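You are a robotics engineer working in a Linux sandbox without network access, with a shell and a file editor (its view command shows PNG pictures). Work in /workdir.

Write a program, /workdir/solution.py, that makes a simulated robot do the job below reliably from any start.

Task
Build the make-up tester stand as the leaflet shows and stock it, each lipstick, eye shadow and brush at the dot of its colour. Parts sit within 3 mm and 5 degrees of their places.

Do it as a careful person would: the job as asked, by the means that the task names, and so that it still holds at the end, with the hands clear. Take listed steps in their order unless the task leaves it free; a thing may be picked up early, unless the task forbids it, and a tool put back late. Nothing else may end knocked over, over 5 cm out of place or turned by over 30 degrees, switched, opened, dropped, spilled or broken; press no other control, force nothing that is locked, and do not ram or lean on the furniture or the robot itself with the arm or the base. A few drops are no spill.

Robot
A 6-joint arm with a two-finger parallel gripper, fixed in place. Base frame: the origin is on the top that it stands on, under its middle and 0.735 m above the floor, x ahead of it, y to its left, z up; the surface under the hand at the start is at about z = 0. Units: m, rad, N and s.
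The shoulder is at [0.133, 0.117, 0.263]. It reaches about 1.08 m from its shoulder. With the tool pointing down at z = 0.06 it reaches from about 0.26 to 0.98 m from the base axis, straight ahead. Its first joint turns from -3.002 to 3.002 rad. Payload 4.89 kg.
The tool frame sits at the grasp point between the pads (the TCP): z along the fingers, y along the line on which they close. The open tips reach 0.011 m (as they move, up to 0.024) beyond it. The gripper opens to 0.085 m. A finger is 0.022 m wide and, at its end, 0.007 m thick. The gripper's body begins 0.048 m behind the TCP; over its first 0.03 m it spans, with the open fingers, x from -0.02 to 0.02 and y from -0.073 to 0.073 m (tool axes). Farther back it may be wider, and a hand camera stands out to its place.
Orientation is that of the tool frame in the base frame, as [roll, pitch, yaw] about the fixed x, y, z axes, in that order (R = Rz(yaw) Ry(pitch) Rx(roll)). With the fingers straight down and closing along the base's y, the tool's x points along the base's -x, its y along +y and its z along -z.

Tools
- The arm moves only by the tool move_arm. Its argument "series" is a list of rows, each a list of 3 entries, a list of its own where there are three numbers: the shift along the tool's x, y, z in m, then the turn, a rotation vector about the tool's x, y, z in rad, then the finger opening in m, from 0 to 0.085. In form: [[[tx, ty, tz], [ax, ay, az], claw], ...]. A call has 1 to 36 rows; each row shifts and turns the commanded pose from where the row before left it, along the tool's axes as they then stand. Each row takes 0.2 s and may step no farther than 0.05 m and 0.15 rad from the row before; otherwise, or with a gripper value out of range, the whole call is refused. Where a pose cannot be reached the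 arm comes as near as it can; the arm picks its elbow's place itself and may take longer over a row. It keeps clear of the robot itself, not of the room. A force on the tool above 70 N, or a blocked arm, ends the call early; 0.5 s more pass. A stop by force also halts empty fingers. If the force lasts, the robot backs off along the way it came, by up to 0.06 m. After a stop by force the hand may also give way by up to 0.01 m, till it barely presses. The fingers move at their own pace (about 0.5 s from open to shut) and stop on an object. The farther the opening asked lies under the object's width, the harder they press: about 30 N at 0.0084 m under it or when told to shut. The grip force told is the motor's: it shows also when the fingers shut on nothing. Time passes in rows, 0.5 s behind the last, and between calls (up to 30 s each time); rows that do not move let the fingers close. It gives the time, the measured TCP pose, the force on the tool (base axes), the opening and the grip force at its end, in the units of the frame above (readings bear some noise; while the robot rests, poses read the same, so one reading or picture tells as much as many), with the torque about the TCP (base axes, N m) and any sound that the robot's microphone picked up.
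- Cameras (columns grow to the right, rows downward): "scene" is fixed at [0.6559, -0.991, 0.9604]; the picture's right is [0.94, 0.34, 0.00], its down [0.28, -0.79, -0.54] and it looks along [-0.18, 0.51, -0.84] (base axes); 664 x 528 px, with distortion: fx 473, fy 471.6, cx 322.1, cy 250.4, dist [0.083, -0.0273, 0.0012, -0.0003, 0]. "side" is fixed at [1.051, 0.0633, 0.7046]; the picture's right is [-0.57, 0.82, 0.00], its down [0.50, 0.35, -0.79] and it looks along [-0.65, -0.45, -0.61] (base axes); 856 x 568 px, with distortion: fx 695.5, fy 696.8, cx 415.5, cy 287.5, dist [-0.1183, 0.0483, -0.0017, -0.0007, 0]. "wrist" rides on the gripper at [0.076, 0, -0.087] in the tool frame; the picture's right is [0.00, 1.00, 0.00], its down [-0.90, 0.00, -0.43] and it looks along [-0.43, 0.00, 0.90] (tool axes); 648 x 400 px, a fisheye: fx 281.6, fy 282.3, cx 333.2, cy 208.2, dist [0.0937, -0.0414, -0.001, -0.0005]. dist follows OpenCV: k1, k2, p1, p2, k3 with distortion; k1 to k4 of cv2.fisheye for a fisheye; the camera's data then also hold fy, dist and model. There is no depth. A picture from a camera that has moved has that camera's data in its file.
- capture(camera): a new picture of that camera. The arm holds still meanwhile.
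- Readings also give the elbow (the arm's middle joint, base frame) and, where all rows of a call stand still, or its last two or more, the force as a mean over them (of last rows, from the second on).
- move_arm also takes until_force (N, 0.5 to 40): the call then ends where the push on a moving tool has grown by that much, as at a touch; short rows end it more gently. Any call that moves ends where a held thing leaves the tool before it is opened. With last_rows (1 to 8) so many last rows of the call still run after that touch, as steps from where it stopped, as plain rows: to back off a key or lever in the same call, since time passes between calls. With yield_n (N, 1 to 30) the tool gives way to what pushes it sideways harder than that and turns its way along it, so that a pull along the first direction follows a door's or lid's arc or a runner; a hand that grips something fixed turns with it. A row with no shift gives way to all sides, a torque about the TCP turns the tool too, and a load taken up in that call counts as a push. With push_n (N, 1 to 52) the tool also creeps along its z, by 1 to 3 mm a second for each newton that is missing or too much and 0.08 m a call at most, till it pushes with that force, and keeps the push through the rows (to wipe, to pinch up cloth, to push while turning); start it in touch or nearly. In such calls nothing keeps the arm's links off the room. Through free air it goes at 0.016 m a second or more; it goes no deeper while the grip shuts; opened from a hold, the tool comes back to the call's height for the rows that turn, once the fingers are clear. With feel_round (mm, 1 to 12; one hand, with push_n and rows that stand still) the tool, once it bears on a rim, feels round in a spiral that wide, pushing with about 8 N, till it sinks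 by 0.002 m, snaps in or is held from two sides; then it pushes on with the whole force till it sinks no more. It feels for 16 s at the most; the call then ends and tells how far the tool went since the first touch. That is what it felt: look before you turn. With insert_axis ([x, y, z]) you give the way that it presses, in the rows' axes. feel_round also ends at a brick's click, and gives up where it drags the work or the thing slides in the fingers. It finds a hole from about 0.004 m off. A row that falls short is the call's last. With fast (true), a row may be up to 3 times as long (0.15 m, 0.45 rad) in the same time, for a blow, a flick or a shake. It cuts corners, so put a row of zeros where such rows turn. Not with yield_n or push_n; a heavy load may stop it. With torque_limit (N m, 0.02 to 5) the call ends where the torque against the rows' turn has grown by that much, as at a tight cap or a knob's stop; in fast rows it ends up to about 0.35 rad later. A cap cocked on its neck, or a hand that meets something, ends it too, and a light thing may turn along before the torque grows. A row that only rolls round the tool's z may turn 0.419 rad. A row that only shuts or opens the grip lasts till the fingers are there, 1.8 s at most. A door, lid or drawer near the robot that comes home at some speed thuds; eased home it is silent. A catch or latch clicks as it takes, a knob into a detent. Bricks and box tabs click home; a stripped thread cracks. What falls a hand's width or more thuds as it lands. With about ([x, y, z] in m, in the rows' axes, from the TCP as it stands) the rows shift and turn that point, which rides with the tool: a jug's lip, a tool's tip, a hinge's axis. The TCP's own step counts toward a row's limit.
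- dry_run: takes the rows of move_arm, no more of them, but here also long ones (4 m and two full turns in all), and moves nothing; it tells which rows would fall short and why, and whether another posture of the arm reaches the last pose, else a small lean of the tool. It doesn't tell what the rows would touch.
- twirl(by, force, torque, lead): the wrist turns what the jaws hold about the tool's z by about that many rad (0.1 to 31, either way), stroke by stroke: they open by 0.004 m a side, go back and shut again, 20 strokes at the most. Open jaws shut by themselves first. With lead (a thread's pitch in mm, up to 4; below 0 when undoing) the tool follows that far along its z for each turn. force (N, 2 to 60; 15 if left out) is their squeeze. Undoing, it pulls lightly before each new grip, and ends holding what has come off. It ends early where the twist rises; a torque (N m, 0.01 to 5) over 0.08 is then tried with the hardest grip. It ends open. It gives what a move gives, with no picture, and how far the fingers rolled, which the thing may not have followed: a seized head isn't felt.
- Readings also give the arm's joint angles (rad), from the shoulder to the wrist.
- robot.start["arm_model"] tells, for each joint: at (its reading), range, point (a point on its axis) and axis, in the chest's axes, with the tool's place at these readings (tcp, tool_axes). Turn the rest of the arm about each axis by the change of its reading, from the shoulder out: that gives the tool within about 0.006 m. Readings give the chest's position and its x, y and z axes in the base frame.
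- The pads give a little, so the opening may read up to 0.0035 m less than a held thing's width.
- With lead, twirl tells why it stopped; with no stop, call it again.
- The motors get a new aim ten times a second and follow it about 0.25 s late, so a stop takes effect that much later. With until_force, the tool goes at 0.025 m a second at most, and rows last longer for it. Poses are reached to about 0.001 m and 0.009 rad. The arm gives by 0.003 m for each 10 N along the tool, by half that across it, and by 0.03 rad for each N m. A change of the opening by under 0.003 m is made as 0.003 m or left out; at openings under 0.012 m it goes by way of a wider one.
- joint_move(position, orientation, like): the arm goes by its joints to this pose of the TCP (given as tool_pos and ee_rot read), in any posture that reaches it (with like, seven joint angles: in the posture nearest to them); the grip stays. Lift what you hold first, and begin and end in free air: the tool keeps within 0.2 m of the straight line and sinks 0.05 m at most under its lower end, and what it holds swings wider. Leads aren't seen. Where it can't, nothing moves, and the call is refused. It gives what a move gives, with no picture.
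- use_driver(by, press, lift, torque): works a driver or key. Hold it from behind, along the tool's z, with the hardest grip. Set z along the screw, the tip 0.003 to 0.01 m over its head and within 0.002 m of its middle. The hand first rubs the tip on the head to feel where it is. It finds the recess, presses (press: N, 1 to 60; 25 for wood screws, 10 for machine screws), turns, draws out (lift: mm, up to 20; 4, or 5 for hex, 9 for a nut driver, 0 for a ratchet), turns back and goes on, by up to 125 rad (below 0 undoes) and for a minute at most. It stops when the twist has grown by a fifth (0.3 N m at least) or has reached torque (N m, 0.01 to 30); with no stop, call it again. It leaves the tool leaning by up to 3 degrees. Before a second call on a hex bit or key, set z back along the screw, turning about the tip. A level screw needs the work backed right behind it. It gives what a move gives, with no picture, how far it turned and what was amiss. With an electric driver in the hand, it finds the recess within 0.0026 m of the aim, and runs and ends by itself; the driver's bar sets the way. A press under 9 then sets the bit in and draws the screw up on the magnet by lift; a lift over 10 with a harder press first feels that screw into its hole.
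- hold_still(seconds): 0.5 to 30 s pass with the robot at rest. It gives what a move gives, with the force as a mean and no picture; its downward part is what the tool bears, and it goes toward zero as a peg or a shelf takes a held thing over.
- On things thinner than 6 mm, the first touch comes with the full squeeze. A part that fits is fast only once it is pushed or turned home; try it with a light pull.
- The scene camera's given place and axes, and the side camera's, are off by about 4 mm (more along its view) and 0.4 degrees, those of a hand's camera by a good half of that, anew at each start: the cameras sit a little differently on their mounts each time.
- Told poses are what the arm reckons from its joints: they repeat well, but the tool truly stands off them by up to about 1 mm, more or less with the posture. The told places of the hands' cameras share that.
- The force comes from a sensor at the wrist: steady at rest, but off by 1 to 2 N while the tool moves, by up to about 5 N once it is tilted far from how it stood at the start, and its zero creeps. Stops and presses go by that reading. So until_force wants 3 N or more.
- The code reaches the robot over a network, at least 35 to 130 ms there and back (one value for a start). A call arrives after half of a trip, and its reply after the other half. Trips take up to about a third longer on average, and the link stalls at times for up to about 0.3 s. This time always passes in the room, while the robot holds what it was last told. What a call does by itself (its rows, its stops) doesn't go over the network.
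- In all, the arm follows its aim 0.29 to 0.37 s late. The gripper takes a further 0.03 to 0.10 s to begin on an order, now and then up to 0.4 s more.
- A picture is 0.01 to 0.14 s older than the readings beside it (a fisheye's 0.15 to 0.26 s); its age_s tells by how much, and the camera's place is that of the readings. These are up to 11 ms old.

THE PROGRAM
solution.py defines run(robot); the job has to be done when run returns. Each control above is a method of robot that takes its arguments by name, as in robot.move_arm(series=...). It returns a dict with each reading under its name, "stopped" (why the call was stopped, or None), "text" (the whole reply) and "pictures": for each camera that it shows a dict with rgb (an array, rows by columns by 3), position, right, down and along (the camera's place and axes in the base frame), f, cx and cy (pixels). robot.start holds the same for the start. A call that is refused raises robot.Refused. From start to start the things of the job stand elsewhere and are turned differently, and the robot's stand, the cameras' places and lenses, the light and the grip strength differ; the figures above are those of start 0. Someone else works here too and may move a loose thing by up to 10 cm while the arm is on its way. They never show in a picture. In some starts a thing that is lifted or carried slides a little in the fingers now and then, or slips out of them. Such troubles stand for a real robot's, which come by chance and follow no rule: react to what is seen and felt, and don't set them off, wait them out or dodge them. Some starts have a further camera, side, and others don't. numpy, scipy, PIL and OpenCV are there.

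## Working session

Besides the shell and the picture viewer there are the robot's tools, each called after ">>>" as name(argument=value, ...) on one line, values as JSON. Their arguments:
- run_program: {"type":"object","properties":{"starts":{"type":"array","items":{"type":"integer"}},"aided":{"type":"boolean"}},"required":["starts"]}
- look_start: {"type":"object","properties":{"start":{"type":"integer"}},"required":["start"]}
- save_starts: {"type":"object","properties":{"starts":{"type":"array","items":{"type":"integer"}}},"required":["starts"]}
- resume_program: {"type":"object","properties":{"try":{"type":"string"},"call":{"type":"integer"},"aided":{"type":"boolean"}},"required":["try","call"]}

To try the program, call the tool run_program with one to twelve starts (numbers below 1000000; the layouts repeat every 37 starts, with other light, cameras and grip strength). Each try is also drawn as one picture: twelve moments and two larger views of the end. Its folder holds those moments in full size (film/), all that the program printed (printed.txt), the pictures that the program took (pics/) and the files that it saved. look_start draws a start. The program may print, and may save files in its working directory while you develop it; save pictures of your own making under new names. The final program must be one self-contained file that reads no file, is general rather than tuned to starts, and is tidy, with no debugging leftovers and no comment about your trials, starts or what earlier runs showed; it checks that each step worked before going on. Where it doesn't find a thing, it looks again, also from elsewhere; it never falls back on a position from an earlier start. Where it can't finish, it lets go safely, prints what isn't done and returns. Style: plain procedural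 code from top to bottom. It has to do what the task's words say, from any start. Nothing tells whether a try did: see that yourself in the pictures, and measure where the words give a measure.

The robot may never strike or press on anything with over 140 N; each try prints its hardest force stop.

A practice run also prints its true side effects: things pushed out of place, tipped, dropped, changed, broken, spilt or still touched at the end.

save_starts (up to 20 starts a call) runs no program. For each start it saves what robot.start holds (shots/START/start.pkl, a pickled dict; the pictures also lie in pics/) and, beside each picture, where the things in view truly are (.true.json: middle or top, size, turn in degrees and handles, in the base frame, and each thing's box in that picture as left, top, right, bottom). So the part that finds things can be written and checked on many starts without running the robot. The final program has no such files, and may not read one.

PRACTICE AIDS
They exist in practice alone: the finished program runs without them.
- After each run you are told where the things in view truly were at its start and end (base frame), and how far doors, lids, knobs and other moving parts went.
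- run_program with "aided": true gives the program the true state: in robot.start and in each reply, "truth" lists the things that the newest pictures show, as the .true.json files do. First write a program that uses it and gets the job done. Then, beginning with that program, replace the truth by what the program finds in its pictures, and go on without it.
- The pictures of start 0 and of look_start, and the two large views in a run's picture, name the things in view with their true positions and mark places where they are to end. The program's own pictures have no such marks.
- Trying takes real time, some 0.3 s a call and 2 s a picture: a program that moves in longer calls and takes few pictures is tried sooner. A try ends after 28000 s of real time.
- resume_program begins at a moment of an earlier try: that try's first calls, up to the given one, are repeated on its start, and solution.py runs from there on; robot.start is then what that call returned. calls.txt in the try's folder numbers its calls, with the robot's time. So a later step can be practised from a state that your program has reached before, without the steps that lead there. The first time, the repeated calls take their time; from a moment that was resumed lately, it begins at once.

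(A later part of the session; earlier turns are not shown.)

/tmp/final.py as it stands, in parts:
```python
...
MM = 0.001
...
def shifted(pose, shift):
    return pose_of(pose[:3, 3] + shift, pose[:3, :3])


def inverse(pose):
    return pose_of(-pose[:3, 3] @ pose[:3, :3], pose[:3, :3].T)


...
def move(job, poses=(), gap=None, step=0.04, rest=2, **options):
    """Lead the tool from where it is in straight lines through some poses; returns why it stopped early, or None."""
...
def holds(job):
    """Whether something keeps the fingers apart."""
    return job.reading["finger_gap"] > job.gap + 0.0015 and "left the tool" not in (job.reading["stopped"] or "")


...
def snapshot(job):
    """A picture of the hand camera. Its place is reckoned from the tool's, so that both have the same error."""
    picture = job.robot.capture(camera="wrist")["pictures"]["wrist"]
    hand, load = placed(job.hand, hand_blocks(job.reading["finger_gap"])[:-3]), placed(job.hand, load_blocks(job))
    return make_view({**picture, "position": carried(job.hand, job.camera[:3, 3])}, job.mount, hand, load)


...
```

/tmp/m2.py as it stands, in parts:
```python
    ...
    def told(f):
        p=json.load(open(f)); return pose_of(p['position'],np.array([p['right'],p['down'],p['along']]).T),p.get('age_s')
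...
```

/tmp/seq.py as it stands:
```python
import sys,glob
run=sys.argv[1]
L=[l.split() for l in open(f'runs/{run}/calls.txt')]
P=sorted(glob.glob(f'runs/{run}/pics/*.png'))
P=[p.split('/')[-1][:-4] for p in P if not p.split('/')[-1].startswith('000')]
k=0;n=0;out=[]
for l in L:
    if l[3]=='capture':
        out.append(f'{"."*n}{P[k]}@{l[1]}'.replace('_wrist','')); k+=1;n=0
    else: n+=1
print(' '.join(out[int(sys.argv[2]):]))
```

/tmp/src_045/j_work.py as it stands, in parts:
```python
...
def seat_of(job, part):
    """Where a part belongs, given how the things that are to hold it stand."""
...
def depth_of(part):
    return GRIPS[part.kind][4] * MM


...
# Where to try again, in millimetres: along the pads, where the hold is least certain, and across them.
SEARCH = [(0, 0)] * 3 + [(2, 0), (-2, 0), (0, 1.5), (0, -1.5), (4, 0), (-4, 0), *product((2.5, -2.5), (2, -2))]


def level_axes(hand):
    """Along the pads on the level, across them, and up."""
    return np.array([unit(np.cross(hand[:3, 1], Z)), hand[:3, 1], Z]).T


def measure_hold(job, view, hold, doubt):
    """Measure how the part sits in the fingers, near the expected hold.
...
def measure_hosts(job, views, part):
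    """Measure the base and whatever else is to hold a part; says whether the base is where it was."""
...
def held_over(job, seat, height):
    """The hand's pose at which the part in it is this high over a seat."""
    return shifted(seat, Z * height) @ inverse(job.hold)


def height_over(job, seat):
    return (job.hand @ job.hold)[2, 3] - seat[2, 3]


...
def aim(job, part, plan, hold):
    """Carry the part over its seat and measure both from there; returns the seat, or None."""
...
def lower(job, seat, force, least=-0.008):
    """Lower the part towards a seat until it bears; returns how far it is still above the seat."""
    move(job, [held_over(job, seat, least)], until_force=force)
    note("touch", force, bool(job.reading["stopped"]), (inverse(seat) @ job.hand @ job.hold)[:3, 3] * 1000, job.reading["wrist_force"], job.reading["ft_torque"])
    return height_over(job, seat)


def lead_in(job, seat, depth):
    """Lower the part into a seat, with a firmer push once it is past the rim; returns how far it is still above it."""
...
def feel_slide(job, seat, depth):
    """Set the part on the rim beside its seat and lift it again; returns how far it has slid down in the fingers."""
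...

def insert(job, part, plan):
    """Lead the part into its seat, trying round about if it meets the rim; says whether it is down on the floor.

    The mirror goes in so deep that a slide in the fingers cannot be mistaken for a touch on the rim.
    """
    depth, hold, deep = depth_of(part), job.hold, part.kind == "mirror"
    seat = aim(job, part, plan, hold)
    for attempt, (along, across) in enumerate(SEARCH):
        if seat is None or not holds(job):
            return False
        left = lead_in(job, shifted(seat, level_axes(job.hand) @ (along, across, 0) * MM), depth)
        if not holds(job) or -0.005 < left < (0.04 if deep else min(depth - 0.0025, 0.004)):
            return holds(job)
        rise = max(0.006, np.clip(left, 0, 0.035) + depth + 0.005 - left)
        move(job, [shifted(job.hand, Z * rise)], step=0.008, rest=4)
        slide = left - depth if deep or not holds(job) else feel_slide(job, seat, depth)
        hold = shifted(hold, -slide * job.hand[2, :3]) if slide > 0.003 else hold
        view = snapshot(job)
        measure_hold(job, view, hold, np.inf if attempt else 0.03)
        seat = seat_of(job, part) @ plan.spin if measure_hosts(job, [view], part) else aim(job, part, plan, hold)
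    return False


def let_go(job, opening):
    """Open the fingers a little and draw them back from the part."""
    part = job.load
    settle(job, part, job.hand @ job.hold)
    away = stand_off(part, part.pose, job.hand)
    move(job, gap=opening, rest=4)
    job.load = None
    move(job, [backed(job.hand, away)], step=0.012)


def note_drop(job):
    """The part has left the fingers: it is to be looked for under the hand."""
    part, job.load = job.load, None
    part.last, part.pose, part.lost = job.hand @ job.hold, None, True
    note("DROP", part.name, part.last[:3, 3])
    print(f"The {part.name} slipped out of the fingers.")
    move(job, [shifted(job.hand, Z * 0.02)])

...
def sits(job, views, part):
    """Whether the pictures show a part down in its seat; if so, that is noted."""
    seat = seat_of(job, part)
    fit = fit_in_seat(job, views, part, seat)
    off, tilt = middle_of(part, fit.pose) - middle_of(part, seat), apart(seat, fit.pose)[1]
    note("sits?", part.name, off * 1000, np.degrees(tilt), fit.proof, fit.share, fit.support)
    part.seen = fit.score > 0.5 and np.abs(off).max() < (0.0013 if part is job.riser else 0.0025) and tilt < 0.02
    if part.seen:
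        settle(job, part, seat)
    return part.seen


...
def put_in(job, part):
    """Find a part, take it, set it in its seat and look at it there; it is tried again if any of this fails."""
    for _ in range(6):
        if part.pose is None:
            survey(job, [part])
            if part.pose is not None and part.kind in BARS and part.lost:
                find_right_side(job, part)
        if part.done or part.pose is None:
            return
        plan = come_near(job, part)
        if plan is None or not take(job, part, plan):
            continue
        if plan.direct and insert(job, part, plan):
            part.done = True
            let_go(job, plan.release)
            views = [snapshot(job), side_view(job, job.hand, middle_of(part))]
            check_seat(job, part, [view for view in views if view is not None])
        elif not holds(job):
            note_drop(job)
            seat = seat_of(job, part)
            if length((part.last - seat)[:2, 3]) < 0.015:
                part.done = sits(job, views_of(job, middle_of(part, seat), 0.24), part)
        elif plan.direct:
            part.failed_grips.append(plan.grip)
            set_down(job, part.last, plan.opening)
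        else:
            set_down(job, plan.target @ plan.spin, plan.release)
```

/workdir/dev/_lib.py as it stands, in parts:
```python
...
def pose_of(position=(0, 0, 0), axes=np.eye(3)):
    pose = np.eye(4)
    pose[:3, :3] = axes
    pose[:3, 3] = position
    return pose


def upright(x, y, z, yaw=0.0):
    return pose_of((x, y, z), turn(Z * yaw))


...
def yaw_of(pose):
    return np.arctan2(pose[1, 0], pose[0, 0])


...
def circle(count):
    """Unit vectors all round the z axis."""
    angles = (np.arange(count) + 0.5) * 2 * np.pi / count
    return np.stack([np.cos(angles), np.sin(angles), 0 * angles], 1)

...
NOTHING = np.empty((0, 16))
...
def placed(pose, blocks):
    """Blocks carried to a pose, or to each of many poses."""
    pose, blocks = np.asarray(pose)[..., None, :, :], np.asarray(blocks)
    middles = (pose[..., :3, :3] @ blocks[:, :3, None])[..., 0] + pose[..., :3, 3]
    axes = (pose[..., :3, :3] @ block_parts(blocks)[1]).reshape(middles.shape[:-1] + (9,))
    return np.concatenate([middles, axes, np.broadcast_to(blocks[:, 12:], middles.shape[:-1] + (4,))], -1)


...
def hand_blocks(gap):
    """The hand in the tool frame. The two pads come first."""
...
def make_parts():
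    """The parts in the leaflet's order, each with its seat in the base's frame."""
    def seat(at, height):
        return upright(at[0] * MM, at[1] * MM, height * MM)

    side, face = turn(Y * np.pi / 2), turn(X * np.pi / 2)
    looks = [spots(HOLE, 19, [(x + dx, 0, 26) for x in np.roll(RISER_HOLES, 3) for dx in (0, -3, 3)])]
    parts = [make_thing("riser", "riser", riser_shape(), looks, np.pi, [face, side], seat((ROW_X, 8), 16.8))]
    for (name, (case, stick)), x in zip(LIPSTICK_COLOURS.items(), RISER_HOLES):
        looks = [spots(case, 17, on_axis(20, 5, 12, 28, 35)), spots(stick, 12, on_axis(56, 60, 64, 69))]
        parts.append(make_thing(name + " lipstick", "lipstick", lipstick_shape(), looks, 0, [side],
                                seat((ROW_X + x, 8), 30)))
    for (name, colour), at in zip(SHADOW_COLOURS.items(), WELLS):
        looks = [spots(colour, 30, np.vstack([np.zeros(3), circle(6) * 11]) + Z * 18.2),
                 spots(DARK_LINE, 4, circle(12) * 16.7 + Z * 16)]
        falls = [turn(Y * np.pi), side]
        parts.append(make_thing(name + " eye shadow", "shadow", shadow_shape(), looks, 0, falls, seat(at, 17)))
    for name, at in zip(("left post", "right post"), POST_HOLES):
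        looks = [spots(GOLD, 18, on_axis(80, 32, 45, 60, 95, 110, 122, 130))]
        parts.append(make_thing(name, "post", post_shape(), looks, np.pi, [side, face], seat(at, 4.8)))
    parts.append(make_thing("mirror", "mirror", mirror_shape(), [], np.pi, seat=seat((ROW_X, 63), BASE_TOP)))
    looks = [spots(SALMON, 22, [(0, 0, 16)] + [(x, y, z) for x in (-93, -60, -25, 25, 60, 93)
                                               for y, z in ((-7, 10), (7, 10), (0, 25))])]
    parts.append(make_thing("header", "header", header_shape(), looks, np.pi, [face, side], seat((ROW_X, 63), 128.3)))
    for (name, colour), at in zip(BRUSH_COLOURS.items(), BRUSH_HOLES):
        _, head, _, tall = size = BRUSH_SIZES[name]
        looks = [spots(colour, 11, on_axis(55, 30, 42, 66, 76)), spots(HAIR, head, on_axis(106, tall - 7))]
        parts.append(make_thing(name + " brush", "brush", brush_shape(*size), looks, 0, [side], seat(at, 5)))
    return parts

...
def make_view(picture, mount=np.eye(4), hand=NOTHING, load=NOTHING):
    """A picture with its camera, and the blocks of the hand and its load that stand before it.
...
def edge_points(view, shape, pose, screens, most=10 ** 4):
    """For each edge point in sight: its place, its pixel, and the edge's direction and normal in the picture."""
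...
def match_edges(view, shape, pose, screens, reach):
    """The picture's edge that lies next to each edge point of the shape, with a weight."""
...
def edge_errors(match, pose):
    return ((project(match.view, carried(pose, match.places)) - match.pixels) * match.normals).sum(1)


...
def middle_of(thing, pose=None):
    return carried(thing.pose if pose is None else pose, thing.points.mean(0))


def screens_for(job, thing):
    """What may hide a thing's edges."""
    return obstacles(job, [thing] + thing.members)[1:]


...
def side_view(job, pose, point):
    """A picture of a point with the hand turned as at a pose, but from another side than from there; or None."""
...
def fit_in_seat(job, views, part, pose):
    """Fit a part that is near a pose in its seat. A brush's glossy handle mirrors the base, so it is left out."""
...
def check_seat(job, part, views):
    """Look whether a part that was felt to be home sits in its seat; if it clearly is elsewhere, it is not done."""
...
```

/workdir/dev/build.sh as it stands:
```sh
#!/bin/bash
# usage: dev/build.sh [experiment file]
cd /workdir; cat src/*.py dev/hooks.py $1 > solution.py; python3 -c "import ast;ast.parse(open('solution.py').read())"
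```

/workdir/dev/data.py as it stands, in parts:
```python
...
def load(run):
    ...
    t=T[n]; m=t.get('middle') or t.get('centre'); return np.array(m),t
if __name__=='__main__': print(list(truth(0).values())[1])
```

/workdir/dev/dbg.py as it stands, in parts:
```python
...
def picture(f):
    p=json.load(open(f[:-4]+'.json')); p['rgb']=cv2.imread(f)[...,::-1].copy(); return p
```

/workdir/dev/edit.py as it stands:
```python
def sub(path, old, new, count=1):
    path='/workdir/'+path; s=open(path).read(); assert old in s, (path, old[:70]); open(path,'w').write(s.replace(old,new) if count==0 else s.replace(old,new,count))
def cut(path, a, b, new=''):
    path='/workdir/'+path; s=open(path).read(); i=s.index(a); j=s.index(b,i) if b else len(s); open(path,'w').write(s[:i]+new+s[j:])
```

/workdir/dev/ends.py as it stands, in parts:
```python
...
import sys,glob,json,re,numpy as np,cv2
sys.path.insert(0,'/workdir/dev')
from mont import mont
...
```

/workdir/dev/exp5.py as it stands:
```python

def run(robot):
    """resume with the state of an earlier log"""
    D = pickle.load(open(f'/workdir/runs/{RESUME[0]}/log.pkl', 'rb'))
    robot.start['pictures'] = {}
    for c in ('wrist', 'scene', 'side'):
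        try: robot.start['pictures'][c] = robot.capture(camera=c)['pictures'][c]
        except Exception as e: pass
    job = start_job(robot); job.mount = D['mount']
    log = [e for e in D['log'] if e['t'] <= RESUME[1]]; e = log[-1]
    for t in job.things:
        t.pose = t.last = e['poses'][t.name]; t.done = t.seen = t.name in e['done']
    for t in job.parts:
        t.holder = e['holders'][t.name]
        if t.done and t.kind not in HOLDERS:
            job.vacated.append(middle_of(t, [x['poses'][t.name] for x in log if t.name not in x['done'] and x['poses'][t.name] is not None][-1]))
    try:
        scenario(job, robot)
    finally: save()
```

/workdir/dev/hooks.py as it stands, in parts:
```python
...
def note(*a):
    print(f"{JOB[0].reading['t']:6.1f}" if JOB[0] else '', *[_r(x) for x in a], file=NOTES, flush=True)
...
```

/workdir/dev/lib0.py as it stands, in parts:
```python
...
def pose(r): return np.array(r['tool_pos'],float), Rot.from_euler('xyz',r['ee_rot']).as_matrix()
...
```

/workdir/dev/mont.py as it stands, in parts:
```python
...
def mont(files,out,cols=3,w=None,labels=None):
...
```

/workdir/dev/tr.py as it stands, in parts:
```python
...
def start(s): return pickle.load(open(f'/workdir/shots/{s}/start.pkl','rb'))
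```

```bash
cd /workdir && cat runs/048_start150/printed.txt | head -30; cat runs/047_start150/printed.txt | head -30; grep -n "def mirror_shape" -A14 src/b_shapes.py; grep -n "def post_shape" -A14 src/b_shapes.py; grep -n "def colour_proof" -A25 src/f_find.py; grep -h "sits? mirror" runs/0[34]*/notes.txt | awk '{print $(NF-2),$(NF-1),$NF}' | sort -k2,2n | head -20
```

```text
(0, 0) {} False [ 0.3 -0.4 -8.4] [-0.2 -0.5  0.2]
    down stopped in row 4: the force on the tool  [ 0.2  1.2 -1. ] [ 0.3 -0.2  0.2] [ 0.4 -0.5  1.2]
(2.5, 0) {} False [ 2.6  0.  -7.7] [-0.3  0.1  0.6]
    down stopped in row 4: the force on the tool  [ 0.8 -0.3 -0.7] [-0.2  0.4  0.2] [-1.1 -0.2  0.9]
(-2.5, 0) {} False [-2.6  0.1 -8.2] [ 0.   0.5 -0. ]
    down stopped in row 3: the force on the tool  [-1.5  0.2  5.6] [ 0.1 -0.2  0. ] [ 1.7  0.7 -0.2]
(0, 1.8) {} False [ 0.1  1.8 -8. ] [-0.6  0.3  0.7]
    down stopped in row 4: the force on the tool  [-0.3  1.5 -1.1] [-0.2  0.2  0. ] [-0.5 -0.6  0.6]
(0, -1.5) {} False [-0.3 -1.1 -8.3] [-0.2  0.2  0.3]
    down stopped in row 4: the force on the tool  [ 0.6 -0.8 -1.2] [ 0.2  0.  -0.1] [0.  1.5 0.6]
(2.5, 0) {'yield_n': 2} False [ 2.   0.1 -7.4] [ 0.8 -0.4 -0.3]
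    down stopped in row 4: the force on the tool  [ 0.7  0.6 -1.3] [0.1 0.2 0.2] [-0.3  0.1  1.8]
(0, 1.8) {'yield_n': 2} False [ 0.2  1.6 -7.7] [0.1 0.2 0.2]
    down stopped in row 4: the force on the tool  [ 0.   1.  -1.3] [-0.5  0.  -0.3] [-0.   0.4  2.1]
(0, 0) False [-0.4  0.7 -4.5] [ 0.5  0.4 -0.3] [-0.8 -0.6 -0.6] [ 0.08 -0.1   0.01]
(1.5, 0) False [ 1.3  0.1 -5.1] [0.4 0.4 0.5] [-0.3 -0.2  0.2] [ 0.05 -0.05 -0.01]
(-1.5, 0) False [-1.3  0.  -4.5] [ 0.4 -0.2  0. ] [-0.4  0.5  0.2] [-0.06 -0.07  0.  ]
(0, 1.5) False [ 0.4  1.3 -4.5] [-0.3  0.2 -0.1] [ 0.3 -0.3  0.2] [0.03 0.06 0.01]
(0, -1.5) False [ 0.5 -1.  -5.3] [ 0.2 -0.9  0. ] [-0.   0.7 -0.3] [-0.11  0.01  0.01]
(2.5, 0) False [ 3.  -0.  -4.5] [-0.3 -0.1  0.1] [0.2 0.1 0. ] [-0.02  0.04  0.02]
(-2.5, 0) False [-2.7  0.6 -4.2] [-0.6  0.2  0.4] [ 0.6 -0.3  0.3] [0.02 0.11 0.01]
(0, 2.5) False [ 0.5  1.8 -4.3] [-1.2  0.5 -0.2] [ 0.9 -0.7 -0.3] [0.09 0.14 0.01]
(0, -2.5) True [ 0.3 -2.6 -1. ] [-0.9  0.4  1.2] [ 0.7 -0.7  0.2] [0.1  0.12 0.  ]
(3.5, 0) True [ 4.3  0.4 -1.2] [ 0.8 -0.4  2. ] [-0.8  0.4  1.3] [-0.08 -0.13  0.01]
(-3.5, 0) True [-5.5  0.7 -1.7] [-0.5  0.  -0.4] [ 0.7 -0.1 -0.7] [0.02 0.15 0.  ]
(0, 3.5) True [-0.1  4.3 -0.9] [ 0.1 -0.6  1. ] [0.3 0.6 1. ] [-0.08 -0.    0.02]
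(0, -3.5) True [-0.3 -4.1 -1.2] [-0.5  0.   1.9] [ 0.7 -0.1  1.7] [-0.01  0.04  0.  ]
(5, 0) True [ 5.7 -0.2 -1.7] [0.  0.1 1.4] [ 0.1 -0.3  1.1] [ 0.01 -0.08 -0.01]
(-5, 0) True [-5.6  0.2 -0.9] [0.6 0.3 0.1] [-0.6 -0.6 -0.4] [ 0.06 -0.06  0.  ]
(0, 0) False [-0.6 -0.4 -4.5] [-0.1 -0.8  0.5] [-0.2  0.6  0.9] [-0.08 -0.05  0.01]
t: 731.5
tool_pos: [0.346, -0.4205, 0.2482]
ee_rot: [3.14, -0.007, -3.053]
wrist_force: [-0.2, 1.3, -1.4]
mean force: [-0.07, 1.16, -1.25]
ft_torque: [-0.17, -0.06, -0.02]
finger_gap: 0.004
grasp_force: 34.2
joint angles: [-1.237, 0.12, 0.0, 1.969, 2.086, 1.578, -1.326]
elbow: [0.0831, -0.0462, 0.6849]
joints allow a turn about the tool's z of: [4.363, -1.745]
chest position: [-0.0001, 0.0, 0.263]
chest axes: [[1.0, 0.0, 0.0], [0.0, 1.0, 0.0], [0.0, 0.0, 1.0]]
101:def mirror_shape():
102-    return shape_of([block(154, 4, (0, 103))], [box_edges(154, 3.6, 103)])
103-
104-
105-def header_shape():
106-    sockets = [rim_edge(rectangle(x, 0, 18.6, 14.4), 0, 2.0, -Z) for x in (-82, 82)]
107-    return shape_of([block(200, 23, (0, 31))], [box_edges(200, 23, 30.8, 5.0, 14)] + sockets)
108-
109-
110-def brush_shape(ferrule, head, half, tall):
111-    """A handle, a ferrule that widens to this width, and a head of this width and half length."""
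112-    edges = [ring_edge(0, 0, 0, 5.1, -Z, True, 16), ring_edge(0, 0, 81.2, 5.1, 0 * Z, True, 16),
113-             ring_edge(0, 0, 101.5, ferrule / 2, 0 * Z, True, 16)]
114-    profile = [[(1, 5.1), (80, 5.1)], [(82, 5.1), (100.5, ferrule / 2)],
115-               [(102.5, ferrule / 2 + 0.2), (tall - half - 3, 0.465 * head)]]
91:def post_shape():
92-    side = [(9, -6.8), (9, -2.8), (4, -2.8), (4, 2.8), (9, 2.8), (9, 6.8)]
93-    edges = [rim_edge(side + [(-x, -y) for x, y in side], 134.7, 1.0)]
94-    for i, j in product((-1, 1), (-1, 1)):
95-        edges += [line_edge((9 * i, 6.8 * j, 2), (9 * i, 6.8 * j, 132), X * i, Y * j, 4.0),
96-                  line_edge((9 * i, 2.8 * j, 0), (9 * i, 6.8 * j, 0), -Z, X * i, 1.0),
97-                  line_edge((0, 6.8 * j, 0), (9 * i, 6.8 * j, 0), -Z, Y * j, 2.0)]
98-    return shape_of([block(18, 14, (0, 135))], edges)
99-
100-
101-def mirror_shape():
102-    return shape_of([block(154, 4, (0, 103))], [box_edges(154, 3.6, 103)])
103-
104-
105-def header_shape():
142:def colour_proof(views, thing, pose, screens):
143-    """How well the worst of a thing's colours shows at a pose."""
144-    return max(min([(colour_match(seen, look.colour).sum() + 0.5) / (len(seen) + 0.5)
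145-                    for seen, look in zip(tones_shown(views, guise, pose, screens), painted(guise))], default=0.3)
146-               for guise in guises(thing, pose))
147-
148-
149-def plate_candidates(views, thing, middle, radius, count=20):
150-    """The likeliest poses of an upright plate with no colour of its own: where all views agree on its upper edge."""
151-    (long, _, high), step = np.ptp(thing.points, axis=0), 0.0012
152-    span = np.arange(-radius, radius, step)
153-    grid = np.stack(np.meshgrid(span + middle[0], span + middle[1], [high + 0.003]), -1)[:, :, 0]
154-    slopes = []
155-    for view in views:
156-        pixels = project(view, grid)
157-        slopes.append((slopes_of(cv2.GaussianBlur(sample(view.image, pixels), (0, 0), 0.8)),
158-                       cv2.erode(sample(view.clear, pixels), np.ones((7, 7)))))
159-    best, yaws, half = np.zeros(grid.shape[:2]), np.zeros(grid.shape[:2]), int(long / step / 2)
160-    for yaw in np.arange(0, np.pi, 0.025):
161-        c, s = np.cos(yaw), np.sin(yaw)
162-        factors = np.float32(squares(np.array([-s, c])) - 4 * squares(np.array([c, s])))
163-        edges = [cv2.dilate(np.sqrt(np.clip(m @ factors / 16, 0, 1)), np.ones((3, 3))) * seen + 0.7 * (1 - seen)
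164-                 for m, seen in slopes]
165-        agreed = np.prod(edges, 0) * (sum(seen for _, seen in slopes) > 1.5)
166-        ruler, end = np.zeros((2 * half + 1,) * 2, np.float32), np.int32(np.round([c * half, s * half]))
167-        cv2.line(ruler, half - end, half + end, 1)
0.3 0.571 0.2897
0.3 0.6136 0.3113
0.3 0.6467 0.3234
0.3 0.6667 0.3088
0.3 0.6854 0.3528
0.3 0.7001 0.3243
0.3 0.7007 0.3503
0.3 0.706 0.3608
0.3 0.7128 0.3617
0.3 0.7207 0.3657
0.3 0.7286 0.375
0.3 0.7361 0.3762
0.3 0.7485 0.3852
0.3 0.749 0.3773
0.3 0.7529 0.4706
0.3 0.7559 0.3835
0.3 0.756 0.3891
0.3 0.7682 0.3954
0.3 0.7787 0.4695
0.3 0.8024 0.4189
```

```bash
cd /workdir && cat > /tmp/ed.py <<'EOF'
import sys; sys.path.insert(0,'/workdir/dev')
from edit import *
P='src/j_work.py'
sub(P,'''SEARCH = [(0, 0)] * 3 + [(2, 0), (-2, 0), (0, 1.5), (0, -1.5), (4, 0), (-4, 0), *product((2.5, -2.5), (2, -2))]
''','''SEARCH = [(0, 0)] * 3 + [(2, 0), (-2, 0), (0, 1.5), (0, -1.5), (4, 0), (-4, 0), *product((2.5, -2.5), (2, -2))]
GROOVE_SEARCH = [(0, 0), (4, 0), (-4, 0), (0, 2.5), (0, -2.5), *product((4, -4), (2.5, -2.5)), (8, 0), (-8, 0)]
''')
cut(P,'def insert(job, part, plan):','def let_go(','''def insert(job, part, plan):
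    """Lead the part into its seat, trying round about if it meets the rim; says whether it is down on the floor."""
    depth, hold = depth_of(part), job.hold
    seat = aim(job, part, plan, hold)
    for attempt, (along, across) in enumerate(SEARCH):
        if seat is None or not holds(job):
            return False
        left = lead_in(job, shifted(seat, level_axes(job.hand) @ (along, across, 0) * MM), depth)
        if not holds(job) or -0.005 < left < min(depth - 0.0025, 0.004):
            return holds(job)
        rise = max(0.006, np.clip(left, 0, 0.035) + depth + 0.005 - left)
        move(job, [shifted(job.hand, Z * rise)], step=0.008, rest=4)
        slide = feel_slide(job, seat, depth) if holds(job) else 0
        hold = shifted(hold, -slide * job.hand[2, :3]) if slide > 0.003 else hold
        view = snapshot(job)
        measure_hold(job, view, hold, np.inf if attempt else 0.03)
        seat = seat_of(job, part) @ plan.spin if measure_hosts(job, [view], part) else aim(job, part, plan, hold)
    return False


def upward_force(job):
    move(job, rest=4)
    return job.reading["mean force"][2]


def creep_down(job, place, height):
    """Lower the part to a height over a place so slowly that a touch does not turn it; says whether it met nothing."""
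    before = upward_force(job)
    stop = move(job, [held_over(job, place, height)], step=0.0015, until_force=3)
    borne = upward_force(job) - before
    note("creep", bool(stop), (inverse(place) @ job.hand @ job.hold)[:3, 3] * 1000, borne)
    return not stop and borne < 1.3


def slide_in(job, part, plan):
    """Feel for the posts' grooves with the mirror and slide it down them; says whether it is down on the floor.

    It may reach the floor early, since it cannot be seen how far it has slid in the fingers.
    """
    seat = aim(job, part, plan, job.hold)
    for along, across in GROOVE_SEARCH:
        if seat is None or not holds(job):
            return False
        place, height = shifted(seat, level_axes(job.hand) @ (along, across, 0) * MM), height_over(job, seat)
        move(job, [held_over(job, place, height)])
        if creep_down(job, place, depth_of(part) - 0.01):
            left = lower(job, place, 4)
            left = lower(job, shifted(job.hand @ job.hold, -Z * left), 12) if left > 0.0015 else left
            if not holds(job) or -0.005 < left < 0.04:
                return holds(job)
        move(job, [shifted(job.hand, Z * (height - height_over(job, seat)))], step=0.008, rest=4)
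    return False


''')
sub(P,'if plan.direct and insert(job, part, plan):','if plan.direct and (slide_in if part.kind == "mirror" else insert)(job, part, plan):')
EOF
python3 /tmp/ed.py; python3 dev/final.py; python3 /tmp/seq.py 045_start150 380 2>/dev/null | head -40; ls runs/045_start150/pics | tail -40 | tr '\n' ' '; cat dev/t24.py | head -40
```

```text
unused [] 2172 lines

716_wrist.json 716_wrist.png 719_wrist.json 719_wrist.png 721_wrist.json 721_wrist.png 728_wrist.json 728_wrist.png 736_wrist.json 736_wrist.png 742_wrist.json 742_wrist.png 744_wrist.json 744_wrist.png 747_wrist.json 747_wrist.png 749_wrist.json 749_wrist.png 756_wrist.json 756_wrist.png 763_wrist.json 763_wrist.png 765_wrist.json 765_wrist.png 767_wrist.json 767_wrist.png 769_wrist.json 769_wrist.png 776_wrist.json 776_wrist.png 783_wrist.json 783_wrist.png 785_wrist.json 785_wrist.png 787_wrist.json 787_wrist.png 789_wrist.json 789_wrist.png 791_wrist.json 791_wrist.png from data import *
ims=[]
for s,a,b in ((150,346,348),(154,354,356)):
    job,D,V=load(f'046_start{s}')
    m=[p for p in job.parts if p.kind=='mirror'][0]
    i0=[i for i,e in enumerate(D['log']) if e['load']=='mirror'][0]
    prev=D['log'][i0-1]
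    for t in job.things:
        t.pose=t.last=prev['poses'][t.name]; t.done=t.name in prev['done']
    for p in job.parts: p.holder=prev['holders'][p.name]
    REF=D['log'][i0]['poses']['mirror']; print(s,REF[:3,3])
    def view(n,gap):
        p=picture(f'/workdir/runs/045_start{s}/pics/{n}_wrist.png'); v=make_view(p); hand=v.told@inverse(job.camera)
        return make_view(p,job.mount,placed(hand,hand_blocks(gap)[:-3]),NOTHING),hand
    A,B=view(a,.05),view(b,.018)
    print('hand rel ref',(inverse(REF)@B[1])[:3,3]*1000,(inverse(REF)@B[1])[:3,2], 'side cam',(inverse(REF)@A[0].pose)[:3,3]*1000)
    for dx in (-20,-10,-5,0,5,10,20):
        P=REF@pose_of(X*dx*MM)
        f=measure(job,[A[0]],m,P); g=measure(job,[B[0]],m,f.pose); h=measure(job,[A[0],B[0]],m,g.pose)
        print(dx,*['%5.1f/%4.1f/%4.1f (%.2f %3.0f)'%(*(inverse(REF)@k.pose)[:3,3]*1000,k.share,k.count) for k in (f,g,h)])
    for n,W in ((a,A),(b,B)):
        im=cv2.resize(cv2.imread(f'/workdir/runs/045_start{s}/pics/{n}_wrist.png'),None,fx=1.5,fy=1.5,interpolation=cv2.INTER_CUBIC)
        for Q,c in ((REF,(0,0,255)),):
            for p in edge_points(W[0],m.shape,Q,NOTHING)[1][::2]: cv2.circle(im,np.int32(p*1.5+.25),1,c,-1)
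        ims.append(im)
mont(ims,'../v/a.png',2)
```

```bash
cd /workdir && ls runs/*/log.pkl | wc -l && grep -n "def box_edges" -A22 src/b_shapes.py && grep -n "def screens_for" -A10 src/*.py && grep -n "def views_of" -A25 src/h_look.py && grep -n "def confirm" -A25 src/h_look.py && grep -n "def look_over" -A30 src/h_look.py; ls runs/045_start150/pics | grep png | tr '\n' ' ' | cut -c1-3000
```

```text
166
28:def box_edges(long, wide, high, step=4.0, least=8):
29-    half, middle, edges = np.array([long, wide, high]) / 2, Z * high / 2, []
30-    for along, first, second in ((X, Y, Z), (Y, Z, X), (Z, X, Y)):
31-        reach = along * (half - 1.0)
32-        for i in (-1, 1):
33-            for j in (-1, 1):
34-                at = middle + (i * first + j * second) * half
35-                edges.append(line_edge(at - reach, at + reach, i * first, j * second,
36-                                       min(step, 2 * length(reach) / least)))
37-    return np.vstack(edges)
38-
39-
40-def shape_of(blocks, edges, profile=(), balls=(), opaque=None):
41-    """A round thing's profile holds stretches of (height, radius), its balls are (height, radius, half length).
42-
43-    The opaque blocks hide the shape's own edges.
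44-    """
45-    return SimpleNamespace(blocks=np.array(blocks), edges=np.vstack(edges), profile=profile, balls=np.array(balls) * MM,
46-                           opaque=np.array(blocks if opaque is None else opaque))
47-
48-
49-# The base, seen from its front: x to the right, y to the back.
50-BASE_TOP = 22.5
src/h_look.py:9:def screens_for(job, thing):
src/h_look.py-10-    """What may hide a thing's edges."""
src/h_look.py-11-    return obstacles(job, [thing] + thing.members)[1:]
src/h_look.py-12-
src/h_look.py-13-
src/h_look.py-14-def along_row(job, pose):
src/h_look.py-15-    """A post's pose turned along the row of holders that it shares with the brushes; None if it is not in that row."""
src/h_look.py-16-    ways = np.array([(part.pose - pose)[:3, 3] * (1, 1, 0) for part in loose_parts(job, pose[:3, 3], 0.23)
src/h_look.py-17-                     if part.kind == "brush" and is_upright(part.pose)])
src/h_look.py-18-    if len(ways) < 2 or not is_upright(pose):
src/h_look.py-19-        return None
000_scene.png 000_side.png 000_wrist.png 001_scene.png 002_side.png 003_scene.png 004_side.png 008_wrist.png 010_wrist.png 013_wrist.png 015_wrist.png 018_wrist.png 020_wrist.png 021_scene.png 022_side.png 025_wrist.png 027_wrist.png 030_wrist.png 033_wrist.png 035_wrist.png 038_wrist.png 041_wrist.png 043_wrist.png 053_wrist.png 062_wrist.png 069_wrist.png 071_wrist.png 074_wrist.png 076_wrist.png 085_wrist.png 092_wrist.png 094_wrist.png 096_wrist.png 099_wrist.png 107_wrist.png 114_wrist.png 116_wrist.png 118_wrist.png 121_wrist.png 129_wrist.png 135_wrist.png 137_wrist.png 140_wrist.png 142_wrist.png 150_wrist.png 156_wrist.png 158_wrist.png 161_wrist.png 163_wrist.png 171_wrist.png 177_wrist.png 179_wrist.png 182_wrist.png 184_wrist.png 192_wrist.png 198_wrist.png 200_wrist.png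 202_wrist.png 205_wrist.png 212_wrist.png 219_wrist.png 221_wrist.png 223_wrist.png 225_wrist.png 233_wrist.png 239_wrist.png 241_wrist.png 244_wrist.png 246_wrist.png 253_wrist.png 260_wrist.png 262_wrist.png 264_wrist.png 266_wrist.png 274_wrist.png 280_wrist.png 282_wrist.png 284_wrist.png 286_wrist.png 294_wrist.png 300_wrist.png 302_wrist.png 304_wrist.png 307_wrist.png 315_wrist.png 321_wrist.png 324_wrist.png 326_wrist.png 328_wrist.png 335_wrist.png 342_wrist.png 344_wrist.png 346_wrist.png 348_wrist.png 355_wrist.png 358_wrist.png 360_wrist.png 365_wrist.png 371_wrist.png 377_wrist.png 384_wrist.png 391_wrist.png 393_wrist.png 395_wrist.png 397_wrist.png 400_wrist.png 402_wrist.png 404_wrist.png 406_wrist.png 408_wrist.png 415_wrist.png 418_wrist.png 422_wrist.png 428_wrist.png 436_wrist.png 444_wrist.png 453_wrist.png 461_wrist.png 469_wrist.png 477_wrist.png 486_wrist.png 494_wrist.png 502_wrist.png 510_wrist.png 519_wrist.png 527_wrist.png 536_wrist.png 539_wrist.png 540_scene.png 541_side.png 543_wrist.png 545_wrist.png 547_wrist.png 549_wrist.png 551_wrist.png 553_wrist.png 560_wrist.png 562_wrist.png 567_wrist.png 573_wrist.png 581_wrist.png 589_wrist.png 597_wrist.png 606_wrist.png 614_wrist.png 622_wrist.png 630_wrist.png 638_wrist.png 647_wrist.png 655_wrist.png 663_wrist.png 671_wrist.png 681_wrist.png 683_wrist.png 684_scene.png 685_side.png 687_wrist.png 689_wrist.png 691_wrist.png 694_wrist.png 696_wrist.png 703_wrist.png 705_wrist.png 707_wrist.png 713_wrist.png 716_wrist.png 719_wrist.png 721_wrist.png 728_wrist.png 736_wrist.png 742_wrist.png 744_wrist.png 747_wrist.png 749_wrist.png 756_wrist.png 763_wrist.png 765_wrist.png 767_wrist.png 769_wrist.png 776_wrist.png 783_wrist.png 785_wrist.png 787_wrist.png 789_wrist.png 791_wrist.png 
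```

```bash
cd /workdir/dev && cat > t26.py <<'EOF'
from data import *
import sys
def parts_of(job,views,m,pose):
    """share per edge class: top, bottom, upright"""
    sc=screens_for(job,m); out=[]
    M=[match_edges(v,m.shape,pose,sc,2) for v in views]
    pl=np.vstack([x.places for x in M]); fo=np.concatenate([(np.abs(edge_errors(x,pose))<0.8)*np.minimum(1,2*x.weights) for x in M])
    for sel in (pl[:,2]>0.1025, pl[:,2]<0.0005,(pl[:,2]>0.0005)&(pl[:,2]<0.1025)):
        out.append('%4.2f/%3d'%(fo[sel].mean() if sel.any() else 0,sel.sum()))
    return out
def state(job,e):
    for t in job.things:
        t.pose=t.last=e['poses'][t.name]; t.done=t.name in e['done']
    for p in job.parts: p.holder=e['holders'][p.name]
def show(tag,job,views,m):
    seat=seat_of(job,m); fit=fit_in_seat(job,views,m,seat)
    off=middle_of(m,fit.pose)-middle_of(m,seat)
    print(tag,'share %.2f sup %.2f'%(fit.share,fit.support),*parts_of(job,views,m,fit.pose),(off*1000).round(1),flush=True)
if __name__=='__main__':
  for run in sys.argv[1:]:
    try: job,D,V=load(run)
    except AssertionError: continue
    m=[p for p in job.parts if p.kind=='mirror'][0]; Lg=D['log']
    I=[i for i,e in enumerate(Lg) if 'mirror' in e['done']]
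    if not I or 'holders' not in Lg[0]: continue
    i=I[0]; state(job,Lg[min(i+2,len(Lg)-1)]); m.pose=None
    show(run+' POS',job,[V[i],V[i+1]],m)
    J=[j for j,e in enumerate(Lg) if 'left post' in e['done'] and 'right post' in e['done']]
    state(job,Lg[J[0]+2]); m.pose=None
    show(run+' neg',job,[V[J[0]],V[J[0]+1]],m)
EOF
cd /workdir/runs; R=$(ls -d 03[7-9]* 04[0-6]* | while read r; do [ -f $r/log.pkl ] && echo $r; done); cd ../dev; echo $R | wc -w; (timeout 500 python3 t26.py $(echo $R | cut -d' ' -f1-25) > /tmp/m1.txt 2>&1 &  timeout 500 python3 t26.py $(echo $R | cut -d' ' -f26-) > /tmp/m2.txt 2>&1; wait); cat /tmp/m1.txt /tmp/m2.txt | grep POS | sort -k4,4n | head -20; echo;  cat /tmp/m1.txt /tmp/m2.txt | grep POS | sort -k7,7n | head -10; echo; cat /tmp/m1.txt /tmp/m2.txt | grep neg | sort -k4,4nr | head -10; tail -2 /tmp/m1.txt /tmp/m2.txt
```

```text
30
037_start544 POS share 0.57 sup 0.29 0.58/138 0.00/  0 0.00/  0 [ 0.2  0.1 -0.9]
039_start132 POS share 0.61 sup 0.31 0.61/138 0.00/  0 0.00/  0 [-0.2 -0.  -0.9]
037_start530 POS share 0.65 sup 0.32 0.65/136 0.00/  0 0.00/  0 [ 0.2 -0.  -0.4]
039_start131 POS share 0.67 sup 0.31 0.67/126 1.00/  1 0.00/  0 [-0.2  0.   0.6]
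046_start154 POS share 0.69 sup 0.35 0.69/140 0.00/  0 0.00/  0 [-0.1 -0.2 -0.3]
037_start560 POS share 0.71 sup 0.36 0.74/138 0.00/  0 0.00/  0 [ 0.1  0.3 -1.3]
037_start586 POS share 0.72 sup 0.37 0.72/138 0.00/  0 0.00/  0 [-0.1 -0.2 -1.6]
037_start528 POS share 0.73 sup 0.38 0.73/140 0.00/  0 0.00/  0 [-0.1 -0.1 -0.9]
037_start569 POS share 0.74 sup 0.38 0.75/139 0.00/  0 0.00/  0 [-0.2 -0.2 -0.4]
037_start572 POS share 0.75 sup 0.47 0.70/140 1.00/ 36 0.00/  0 [ 0.2 -0.4  1. ]
037_start573 POS share 0.75 sup 0.39 0.74/140 0.00/  0 0.00/  0 [ 0.1 -0.1 -0.3]
044_start139 POS share 0.75 sup 0.38 0.75/137 0.00/  0 0.00/  0 [-0.1 -0.3 -1. ]
037_start585 POS share 0.76 sup 0.39 0.78/140 0.00/  0 0.00/  0 [-0.4 -0.3 -1.1]
044_start148 POS share 0.76 sup 0.38 0.76/138 0.00/  0 0.00/  0 [-0.3  0.3 -1.5]
037_start121 POS share 0.77 sup 0.40 0.77/140 0.00/  0 0.00/  0 [-0.  -0.  -1.1]
046_start150 POS share 0.78 sup 0.47 0.73/135 1.00/ 36 0.00/  0 [ 0.  -0.3  0.9]
037_start554 POS share 0.81 sup 0.42 0.81/139 0.00/  0 0.00/  0 [ 0.2 -0.1  0.1]
039_start125 POS share 0.82 sup 0.41 0.82/138 0.00/  0 0.00/  0 [ 0.3  0.1 -0.8]
037_start369 POS share 0.87 sup 0.44 0.88/139 0.00/  0 0.00/  0 [-0.1 -0.2 -0.1]

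037_start544 POS share 0.57 sup 0.29 0.58/138 0.00/  0 0.00/  0 [ 0.2  0.1 -0.9]
039_start132 POS share 0.61 sup 0.31 0.61/138 0.00/  0 0.00/  0 [-0.2 -0.  -0.9]
037_start530 POS share 0.65 sup 0.32 0.65/136 0.00/  0 0.00/  0 [ 0.2 -0.  -0.4]
039_start131 POS share 0.67 sup 0.31 0.67/126 1.00/  1 0.00/  0 [-0.2  0.   0.6]
046_start154 POS share 0.69 sup 0.35 0.69/140 0.00/  0 0.00/  0 [-0.1 -0.2 -0.3]
037_start572 POS share 0.75 sup 0.47 0.70/140 1.00/ 36 0.00/  0 [ 0.2 -0.4  1. ]
037_start586 POS share 0.72 sup 0.37 0.72/138 0.00/  0 0.00/  0 [-0.1 -0.2 -1.6]
037_start528 POS share 0.73 sup 0.38 0.73/140 0.00/  0 0.00/  0 [-0.1 -0.1 -0.9]
046_start150 POS share 0.78 sup 0.47 0.73/135 1.00/ 36 0.00/  0 [ 0.  -0.3  0.9]
037_start560 POS share 0.71 sup 0.36 0.74/138 0.00/  0 0.00/  0 [ 0.1  0.3 -1.3]

044_start148 neg share 0.46 sup 0.17 0.46/134 0.00/  0 0.00/  0 [0.3 0.  0.2]
037_start530 neg share 0.39 sup 0.14 0.39/134 0.00/  0 0.00/  0 [-0.7  0.1  0.2]
039_start125 neg share 0.36 sup 0.10 0.37/ 78 0.00/  0 0.00/  0 [ 0.2  0.1 -2.5]
037_start586 neg share 0.33 sup 0.15 0.43/114 0.00/ 36 0.00/  0 [-0.2  0.   2.1]
037_start528 neg share 0.32 sup 0.10 0.32/ 82 0.00/  0 0.00/  0 [ 0.   0.1 -1.5]
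039_start132 neg share 0.32 sup 0.09 0.32/ 77 0.00/  0 0.00/  0 [-0.2 -0.2 -1. ]
037_start572 neg share 0.31 sup 0.09 0.31/ 81 0.00/  0 0.00/  0 [ 0.1 -0.1 -1.2]
037_start369 neg share 0.29 sup 0.08 0.29/ 78 0.00/  0 0.00/  0 [-0.   0.2 -1.8]
037_start573 neg share 0.26 sup 0.07 0.26/ 78 0.00/  0 0.00/  0 [ 0.  -0.  -0.5]
039_start131 neg share 0.26 sup 0.07 0.26/ 76 0.00/  0 0.00/  0 [ 0.2  0.1 -1.1]tail: option used in invalid context -- 2
```

```bash
cd /workdir/dev && cat > t27.py <<'EOF'
from t26 import *
job,D,V=load('046_start150'); Lg=D['log']
m=[p for p in job.parts if p.kind=='mirror'][0]
i=[i for i,e in enumerate(Lg) if 'mirror' in e['done']][0]; state(job,Lg[i+2]); m.pose=None
def view(n,gap):
    p=picture(f'/workdir/runs/045_start150/pics/{n}_wrist.png'); v=make_view(p); hand=v.told@inverse(job.camera)
    return make_view(p,job.mount,placed(hand,hand_blocks(gap)[:-3]),NOTHING)
ims=[]
for a,b in ((391,393),(395,397),(400,402)):
    W=[view(a,.018),view(b,.018)]
    measure_hosts(job,W,m)
    show(f'{a}',job,W,m)
    for n,w in zip((a,b),W):
        im=cv2.imread(f'/workdir/runs/045_start150/pics/{n}_wrist.png')
        for p in edge_points(w,m.shape,seat_of(job,m),screens_for(job,m))[1]: cv2.circle(im,np.int32(p+.5),1,(0,0,255),-1)
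        ims.append(im)
mont(ims,'../v/a.png',2)
EOF
python3 t27.py
```

```text
Traceback (most recent call last):
  File "/workdir/dev/t27.py", line 11, in <module>
    measure_hosts(job,W,m)
    ~~~~~~~~~~~~~^^^^^^^^^
  File "/workdir/dev/_lib.py", line 1781, in measure_hosts
    settle(job, host, fit.pose)
    ~~~~~~^^^^^^^^^^^^^^^^^^^^^
  File "/workdir/dev/_lib.py", line 1223, in settle
    part.pose = pose @ inverse(thing.last) @ part.pose
                ~~~~~~~~~~~~~~~~~~~~~~~~~~~^~~~~~~~~~~
ValueError: matmul: Input operand 1 does not have enough dimensions (has 0, gufunc core with signature (n?,k),(k,m?)->(n?,m?) requires 1)
```

```bash
cd /workdir/dev && sed -i 's/state(job,Lg\[i+2\]); m.pose=None/state(job,Lg[i+2])/' t27.py && python3 t27.py
```

```text
391 share 0.36 sup 0.18 0.35/140 0.00/  0 0.00/  0 [ 0.1 -0.1 -0.7]
395 share 0.44 sup 0.33 0.45/144 0.00/  0 0.00/  0 [ 0.  -0.4  0.1]
400 share 0.48 sup 0.19 0.47/144 0.00/  0 0.00/  0 [-0.2  0.9 -0.2]
```

View /workdir/v/a.png

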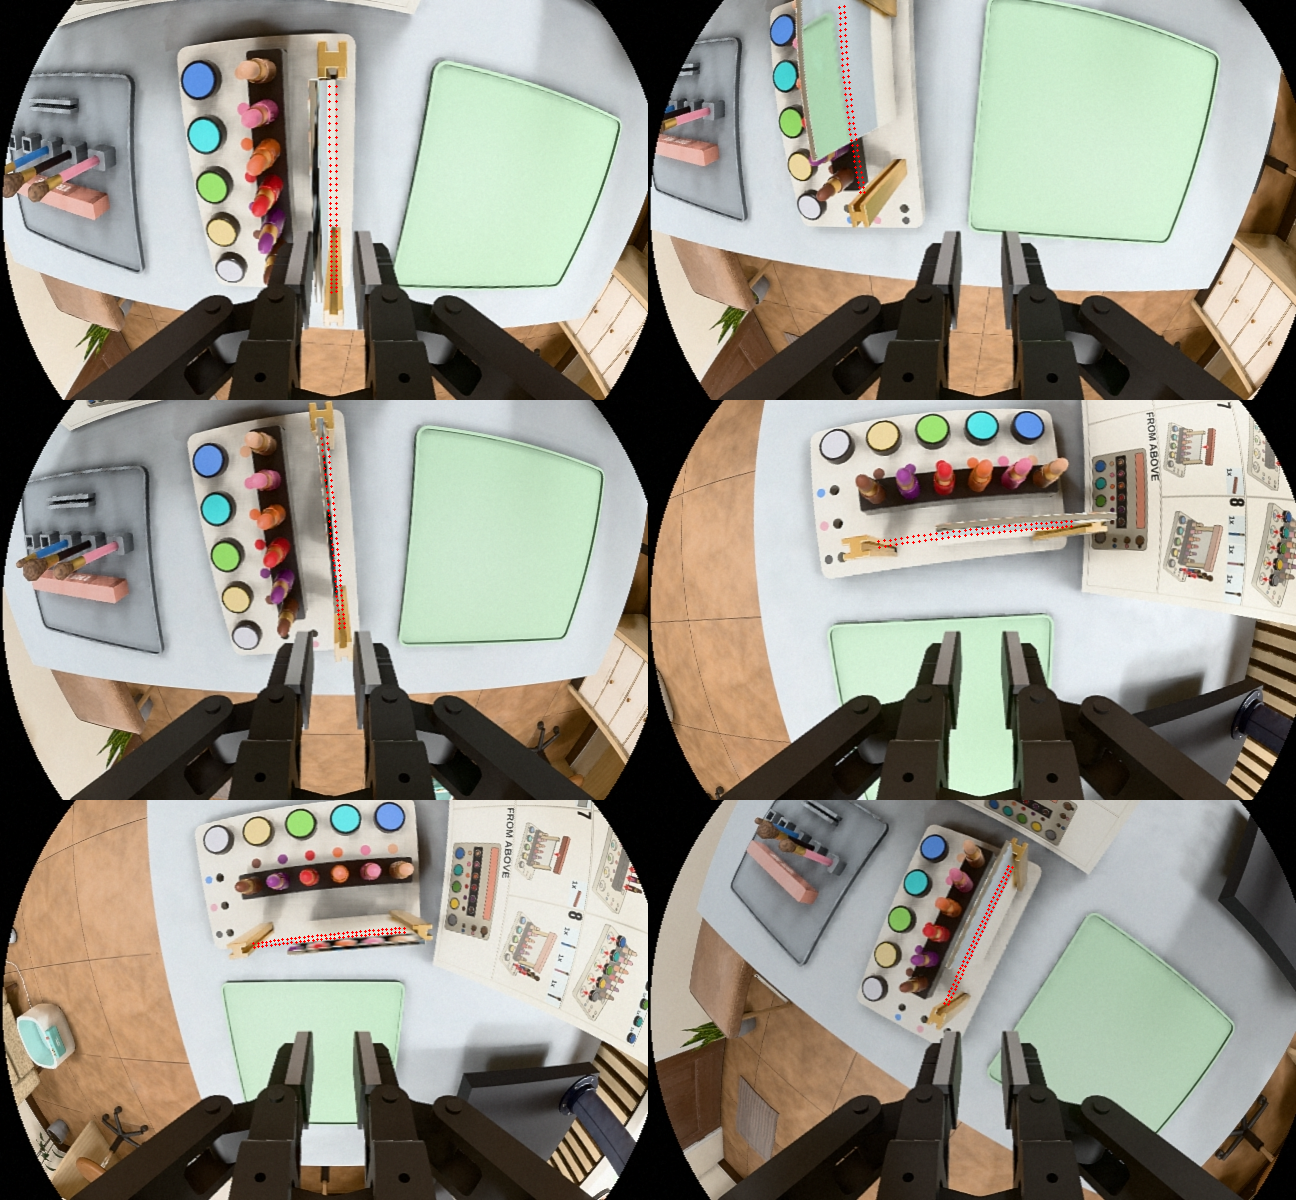

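```bash
cd /workdir && cat > /tmp/ed.py <<'EOF'
import sys; sys.path.insert(0,'/workdir/dev')
from edit import *
P='src/j_work.py'
sub(P,'''    part.seen = fit.score > 0.5 and np.abs(off).max() < (0.0013 if part is job.riser else 0.0025) and tilt < 0.02
''','''    least, slack = 0.6 if part.kind == "mirror" else 0.5, 0.0013 if part is job.riser else 0.0025
    part.seen = fit.score > least and np.abs(off).max() < slack and tilt < 0.02
''')
EOF
python3 /tmp/ed.py
cat > /tmp/mc.py <<'EOF'
import pickle,sys,re
for run in sys.argv[1:]:
    D=pickle.load(open(f'/workdir/runs/{run}/log.pkl','rb'))
    I=[e for e in D['log'] if e['load']=='mirror']
    print(run,[(e['t'],e['tag']) for e in I], I[0]['hand'][:3,2].round(2))
    t=I[0]['t']
    for l in open(f'/workdir/runs/{run}/calls.txt'):
        m=re.search(r'(\d+\.\d+)',l)
        if m and abs(float(m.group(1))-t)<1.0: print('   ',l[:120].rstrip())
    print([l for l in open(f'/workdir/runs/{run}/notes.txt') if ' grip ' in l and float(l.split()[0])<t][-1])
EOF
python3 /tmp/mc.py 044_start148 037_start573 046_start154 046_start150 037_start586
```

```text
044_start148 [(661.8, 'aim<insert'), (664.4, 'aim<insert'), (667.8, 'aim<insert')] [ 0. -0. -1.]
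    311 661.8 s move_arm
    312 661.9 s capture
 655.0 grip None [-0.7836, -0.4943, 0.3595] 0.0038 17.5 [-0.5, 0.0, -1.0]

037_start573 [(709.1, 'aim<insert'), (711.5, 'aim<insert'), (714.5, 'aim<insert')] [-0.21 -0.16 -0.96]
    339 709.1 s move_arm
    340 709.1 s capture
 699.0 grip None [-0.0495, 0.7006, -0.2176] 0.004 16.3 [1.9, -1.3, 0.2]

046_start154 [(663.8, 'aim<insert'), (667.3, 'aim<insert'), (670.5, 'aim<insert')] [ 0.23 -0.58 -0.79]
    330 663.8 s move_arm
    331 663.9 s capture
 655.2 grip None [-0.3087, -0.1189, -0.4808] 0.0039 31.5 [-0.6, -1.3, 3.7]

046_start150 [(603.3, 'aim<insert'), (605.9, 'aim<insert'), (608.7, 'aim<insert')] [-0.01  0.   -1.  ]
    309 603.3 s move_arm
    310 603.4 s capture
 596.0 grip None [-0.0764, 0.2239, 0.1368] 0.004 34.3 [0.3, 0.8, 1.3]

037_start586 [(640.4, 'aim<insert'), (642.7, 'aim<insert'), (645.8, 'aim<insert')] [-0. -0. -1.]
    317 640.4 s move_arm
    318 640.4 s capture
 634.3 grip None [-0.2375, -0.0167, -0.4098] 0.004 16.5 [1.6, 0.4, -0.2]
```

```bash
cd /workdir && cat > dev/exp10.py <<'EOF'
RESUME=None
def scenario(job, robot):
    job.table = upright(*job.leaflet.pose[:2, 3], 0, yaw_of(job.leaflet.pose))
    D = pickle.load(open(f'/workdir/runs/{RESUME[0]}/log.pkl', 'rb'))
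    e = [e for e in D['log'] if e['t'] <= RESUME[1]][-1]
    m = [p for p in job.parts if p.kind == 'mirror'][0]
    job.load, job.hold, job.gap = m, e['hold'], 0.0
    seat = seat_of(job, m)
    plan = SimpleNamespace(spin=upright(0, 0, 0, np.pi * ((job.hand @ job.hold)[:3, 0] @ seat[:3, 0] < 0)), release=0.018)
    for a, b in [(-4.5, 0), (4.5, 0), (0, 3), (4, -3), (-7, 0)]:
        job.hold = e['hold'] @ pose_of((a * MM, b * MM, 0))
        note('#### inject', a, b)
        ok = slide_in(job, m, plan)
        print((a, b), ok, round(height_over(job, seat) * 1000, 1), job.reading['t'])
        snapshot(job)
        if (a, b) != (-7, 0):
            move(job, [shifted(job.hand, Z * (0.14 - height_over(job, seat)))], step=0.008, rest=4)
            snapshot(job)
    if ok:
        m.done = True
        let_go(job, 0.018)
        views = [snapshot(job), side_view(job, job.hand, middle_of(m))]
        print('seat', check_seat(job, m, [v for v in views if v is not None]), m.seen)
EOF
cat > /tmp/pick.py <<'EOF'
_run5 = run
def run(robot):
    global RESUME
    RESUME = min([('044_start148', 661.9), ('037_start573', 709.2), ('046_start154', 663.9), ('046_start150', 603.4), ('037_start586', 640.5)], key=lambda r: abs(r[1] - 0.1 - robot.start['t']))
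    print(RESUME)
    _run5(robot)
EOF
cat dev/exp10.py dev/exp5.py /tmp/pick.py > /tmp/e.py && dev/build.sh /tmp/e.py
```

```text
(no output)
```

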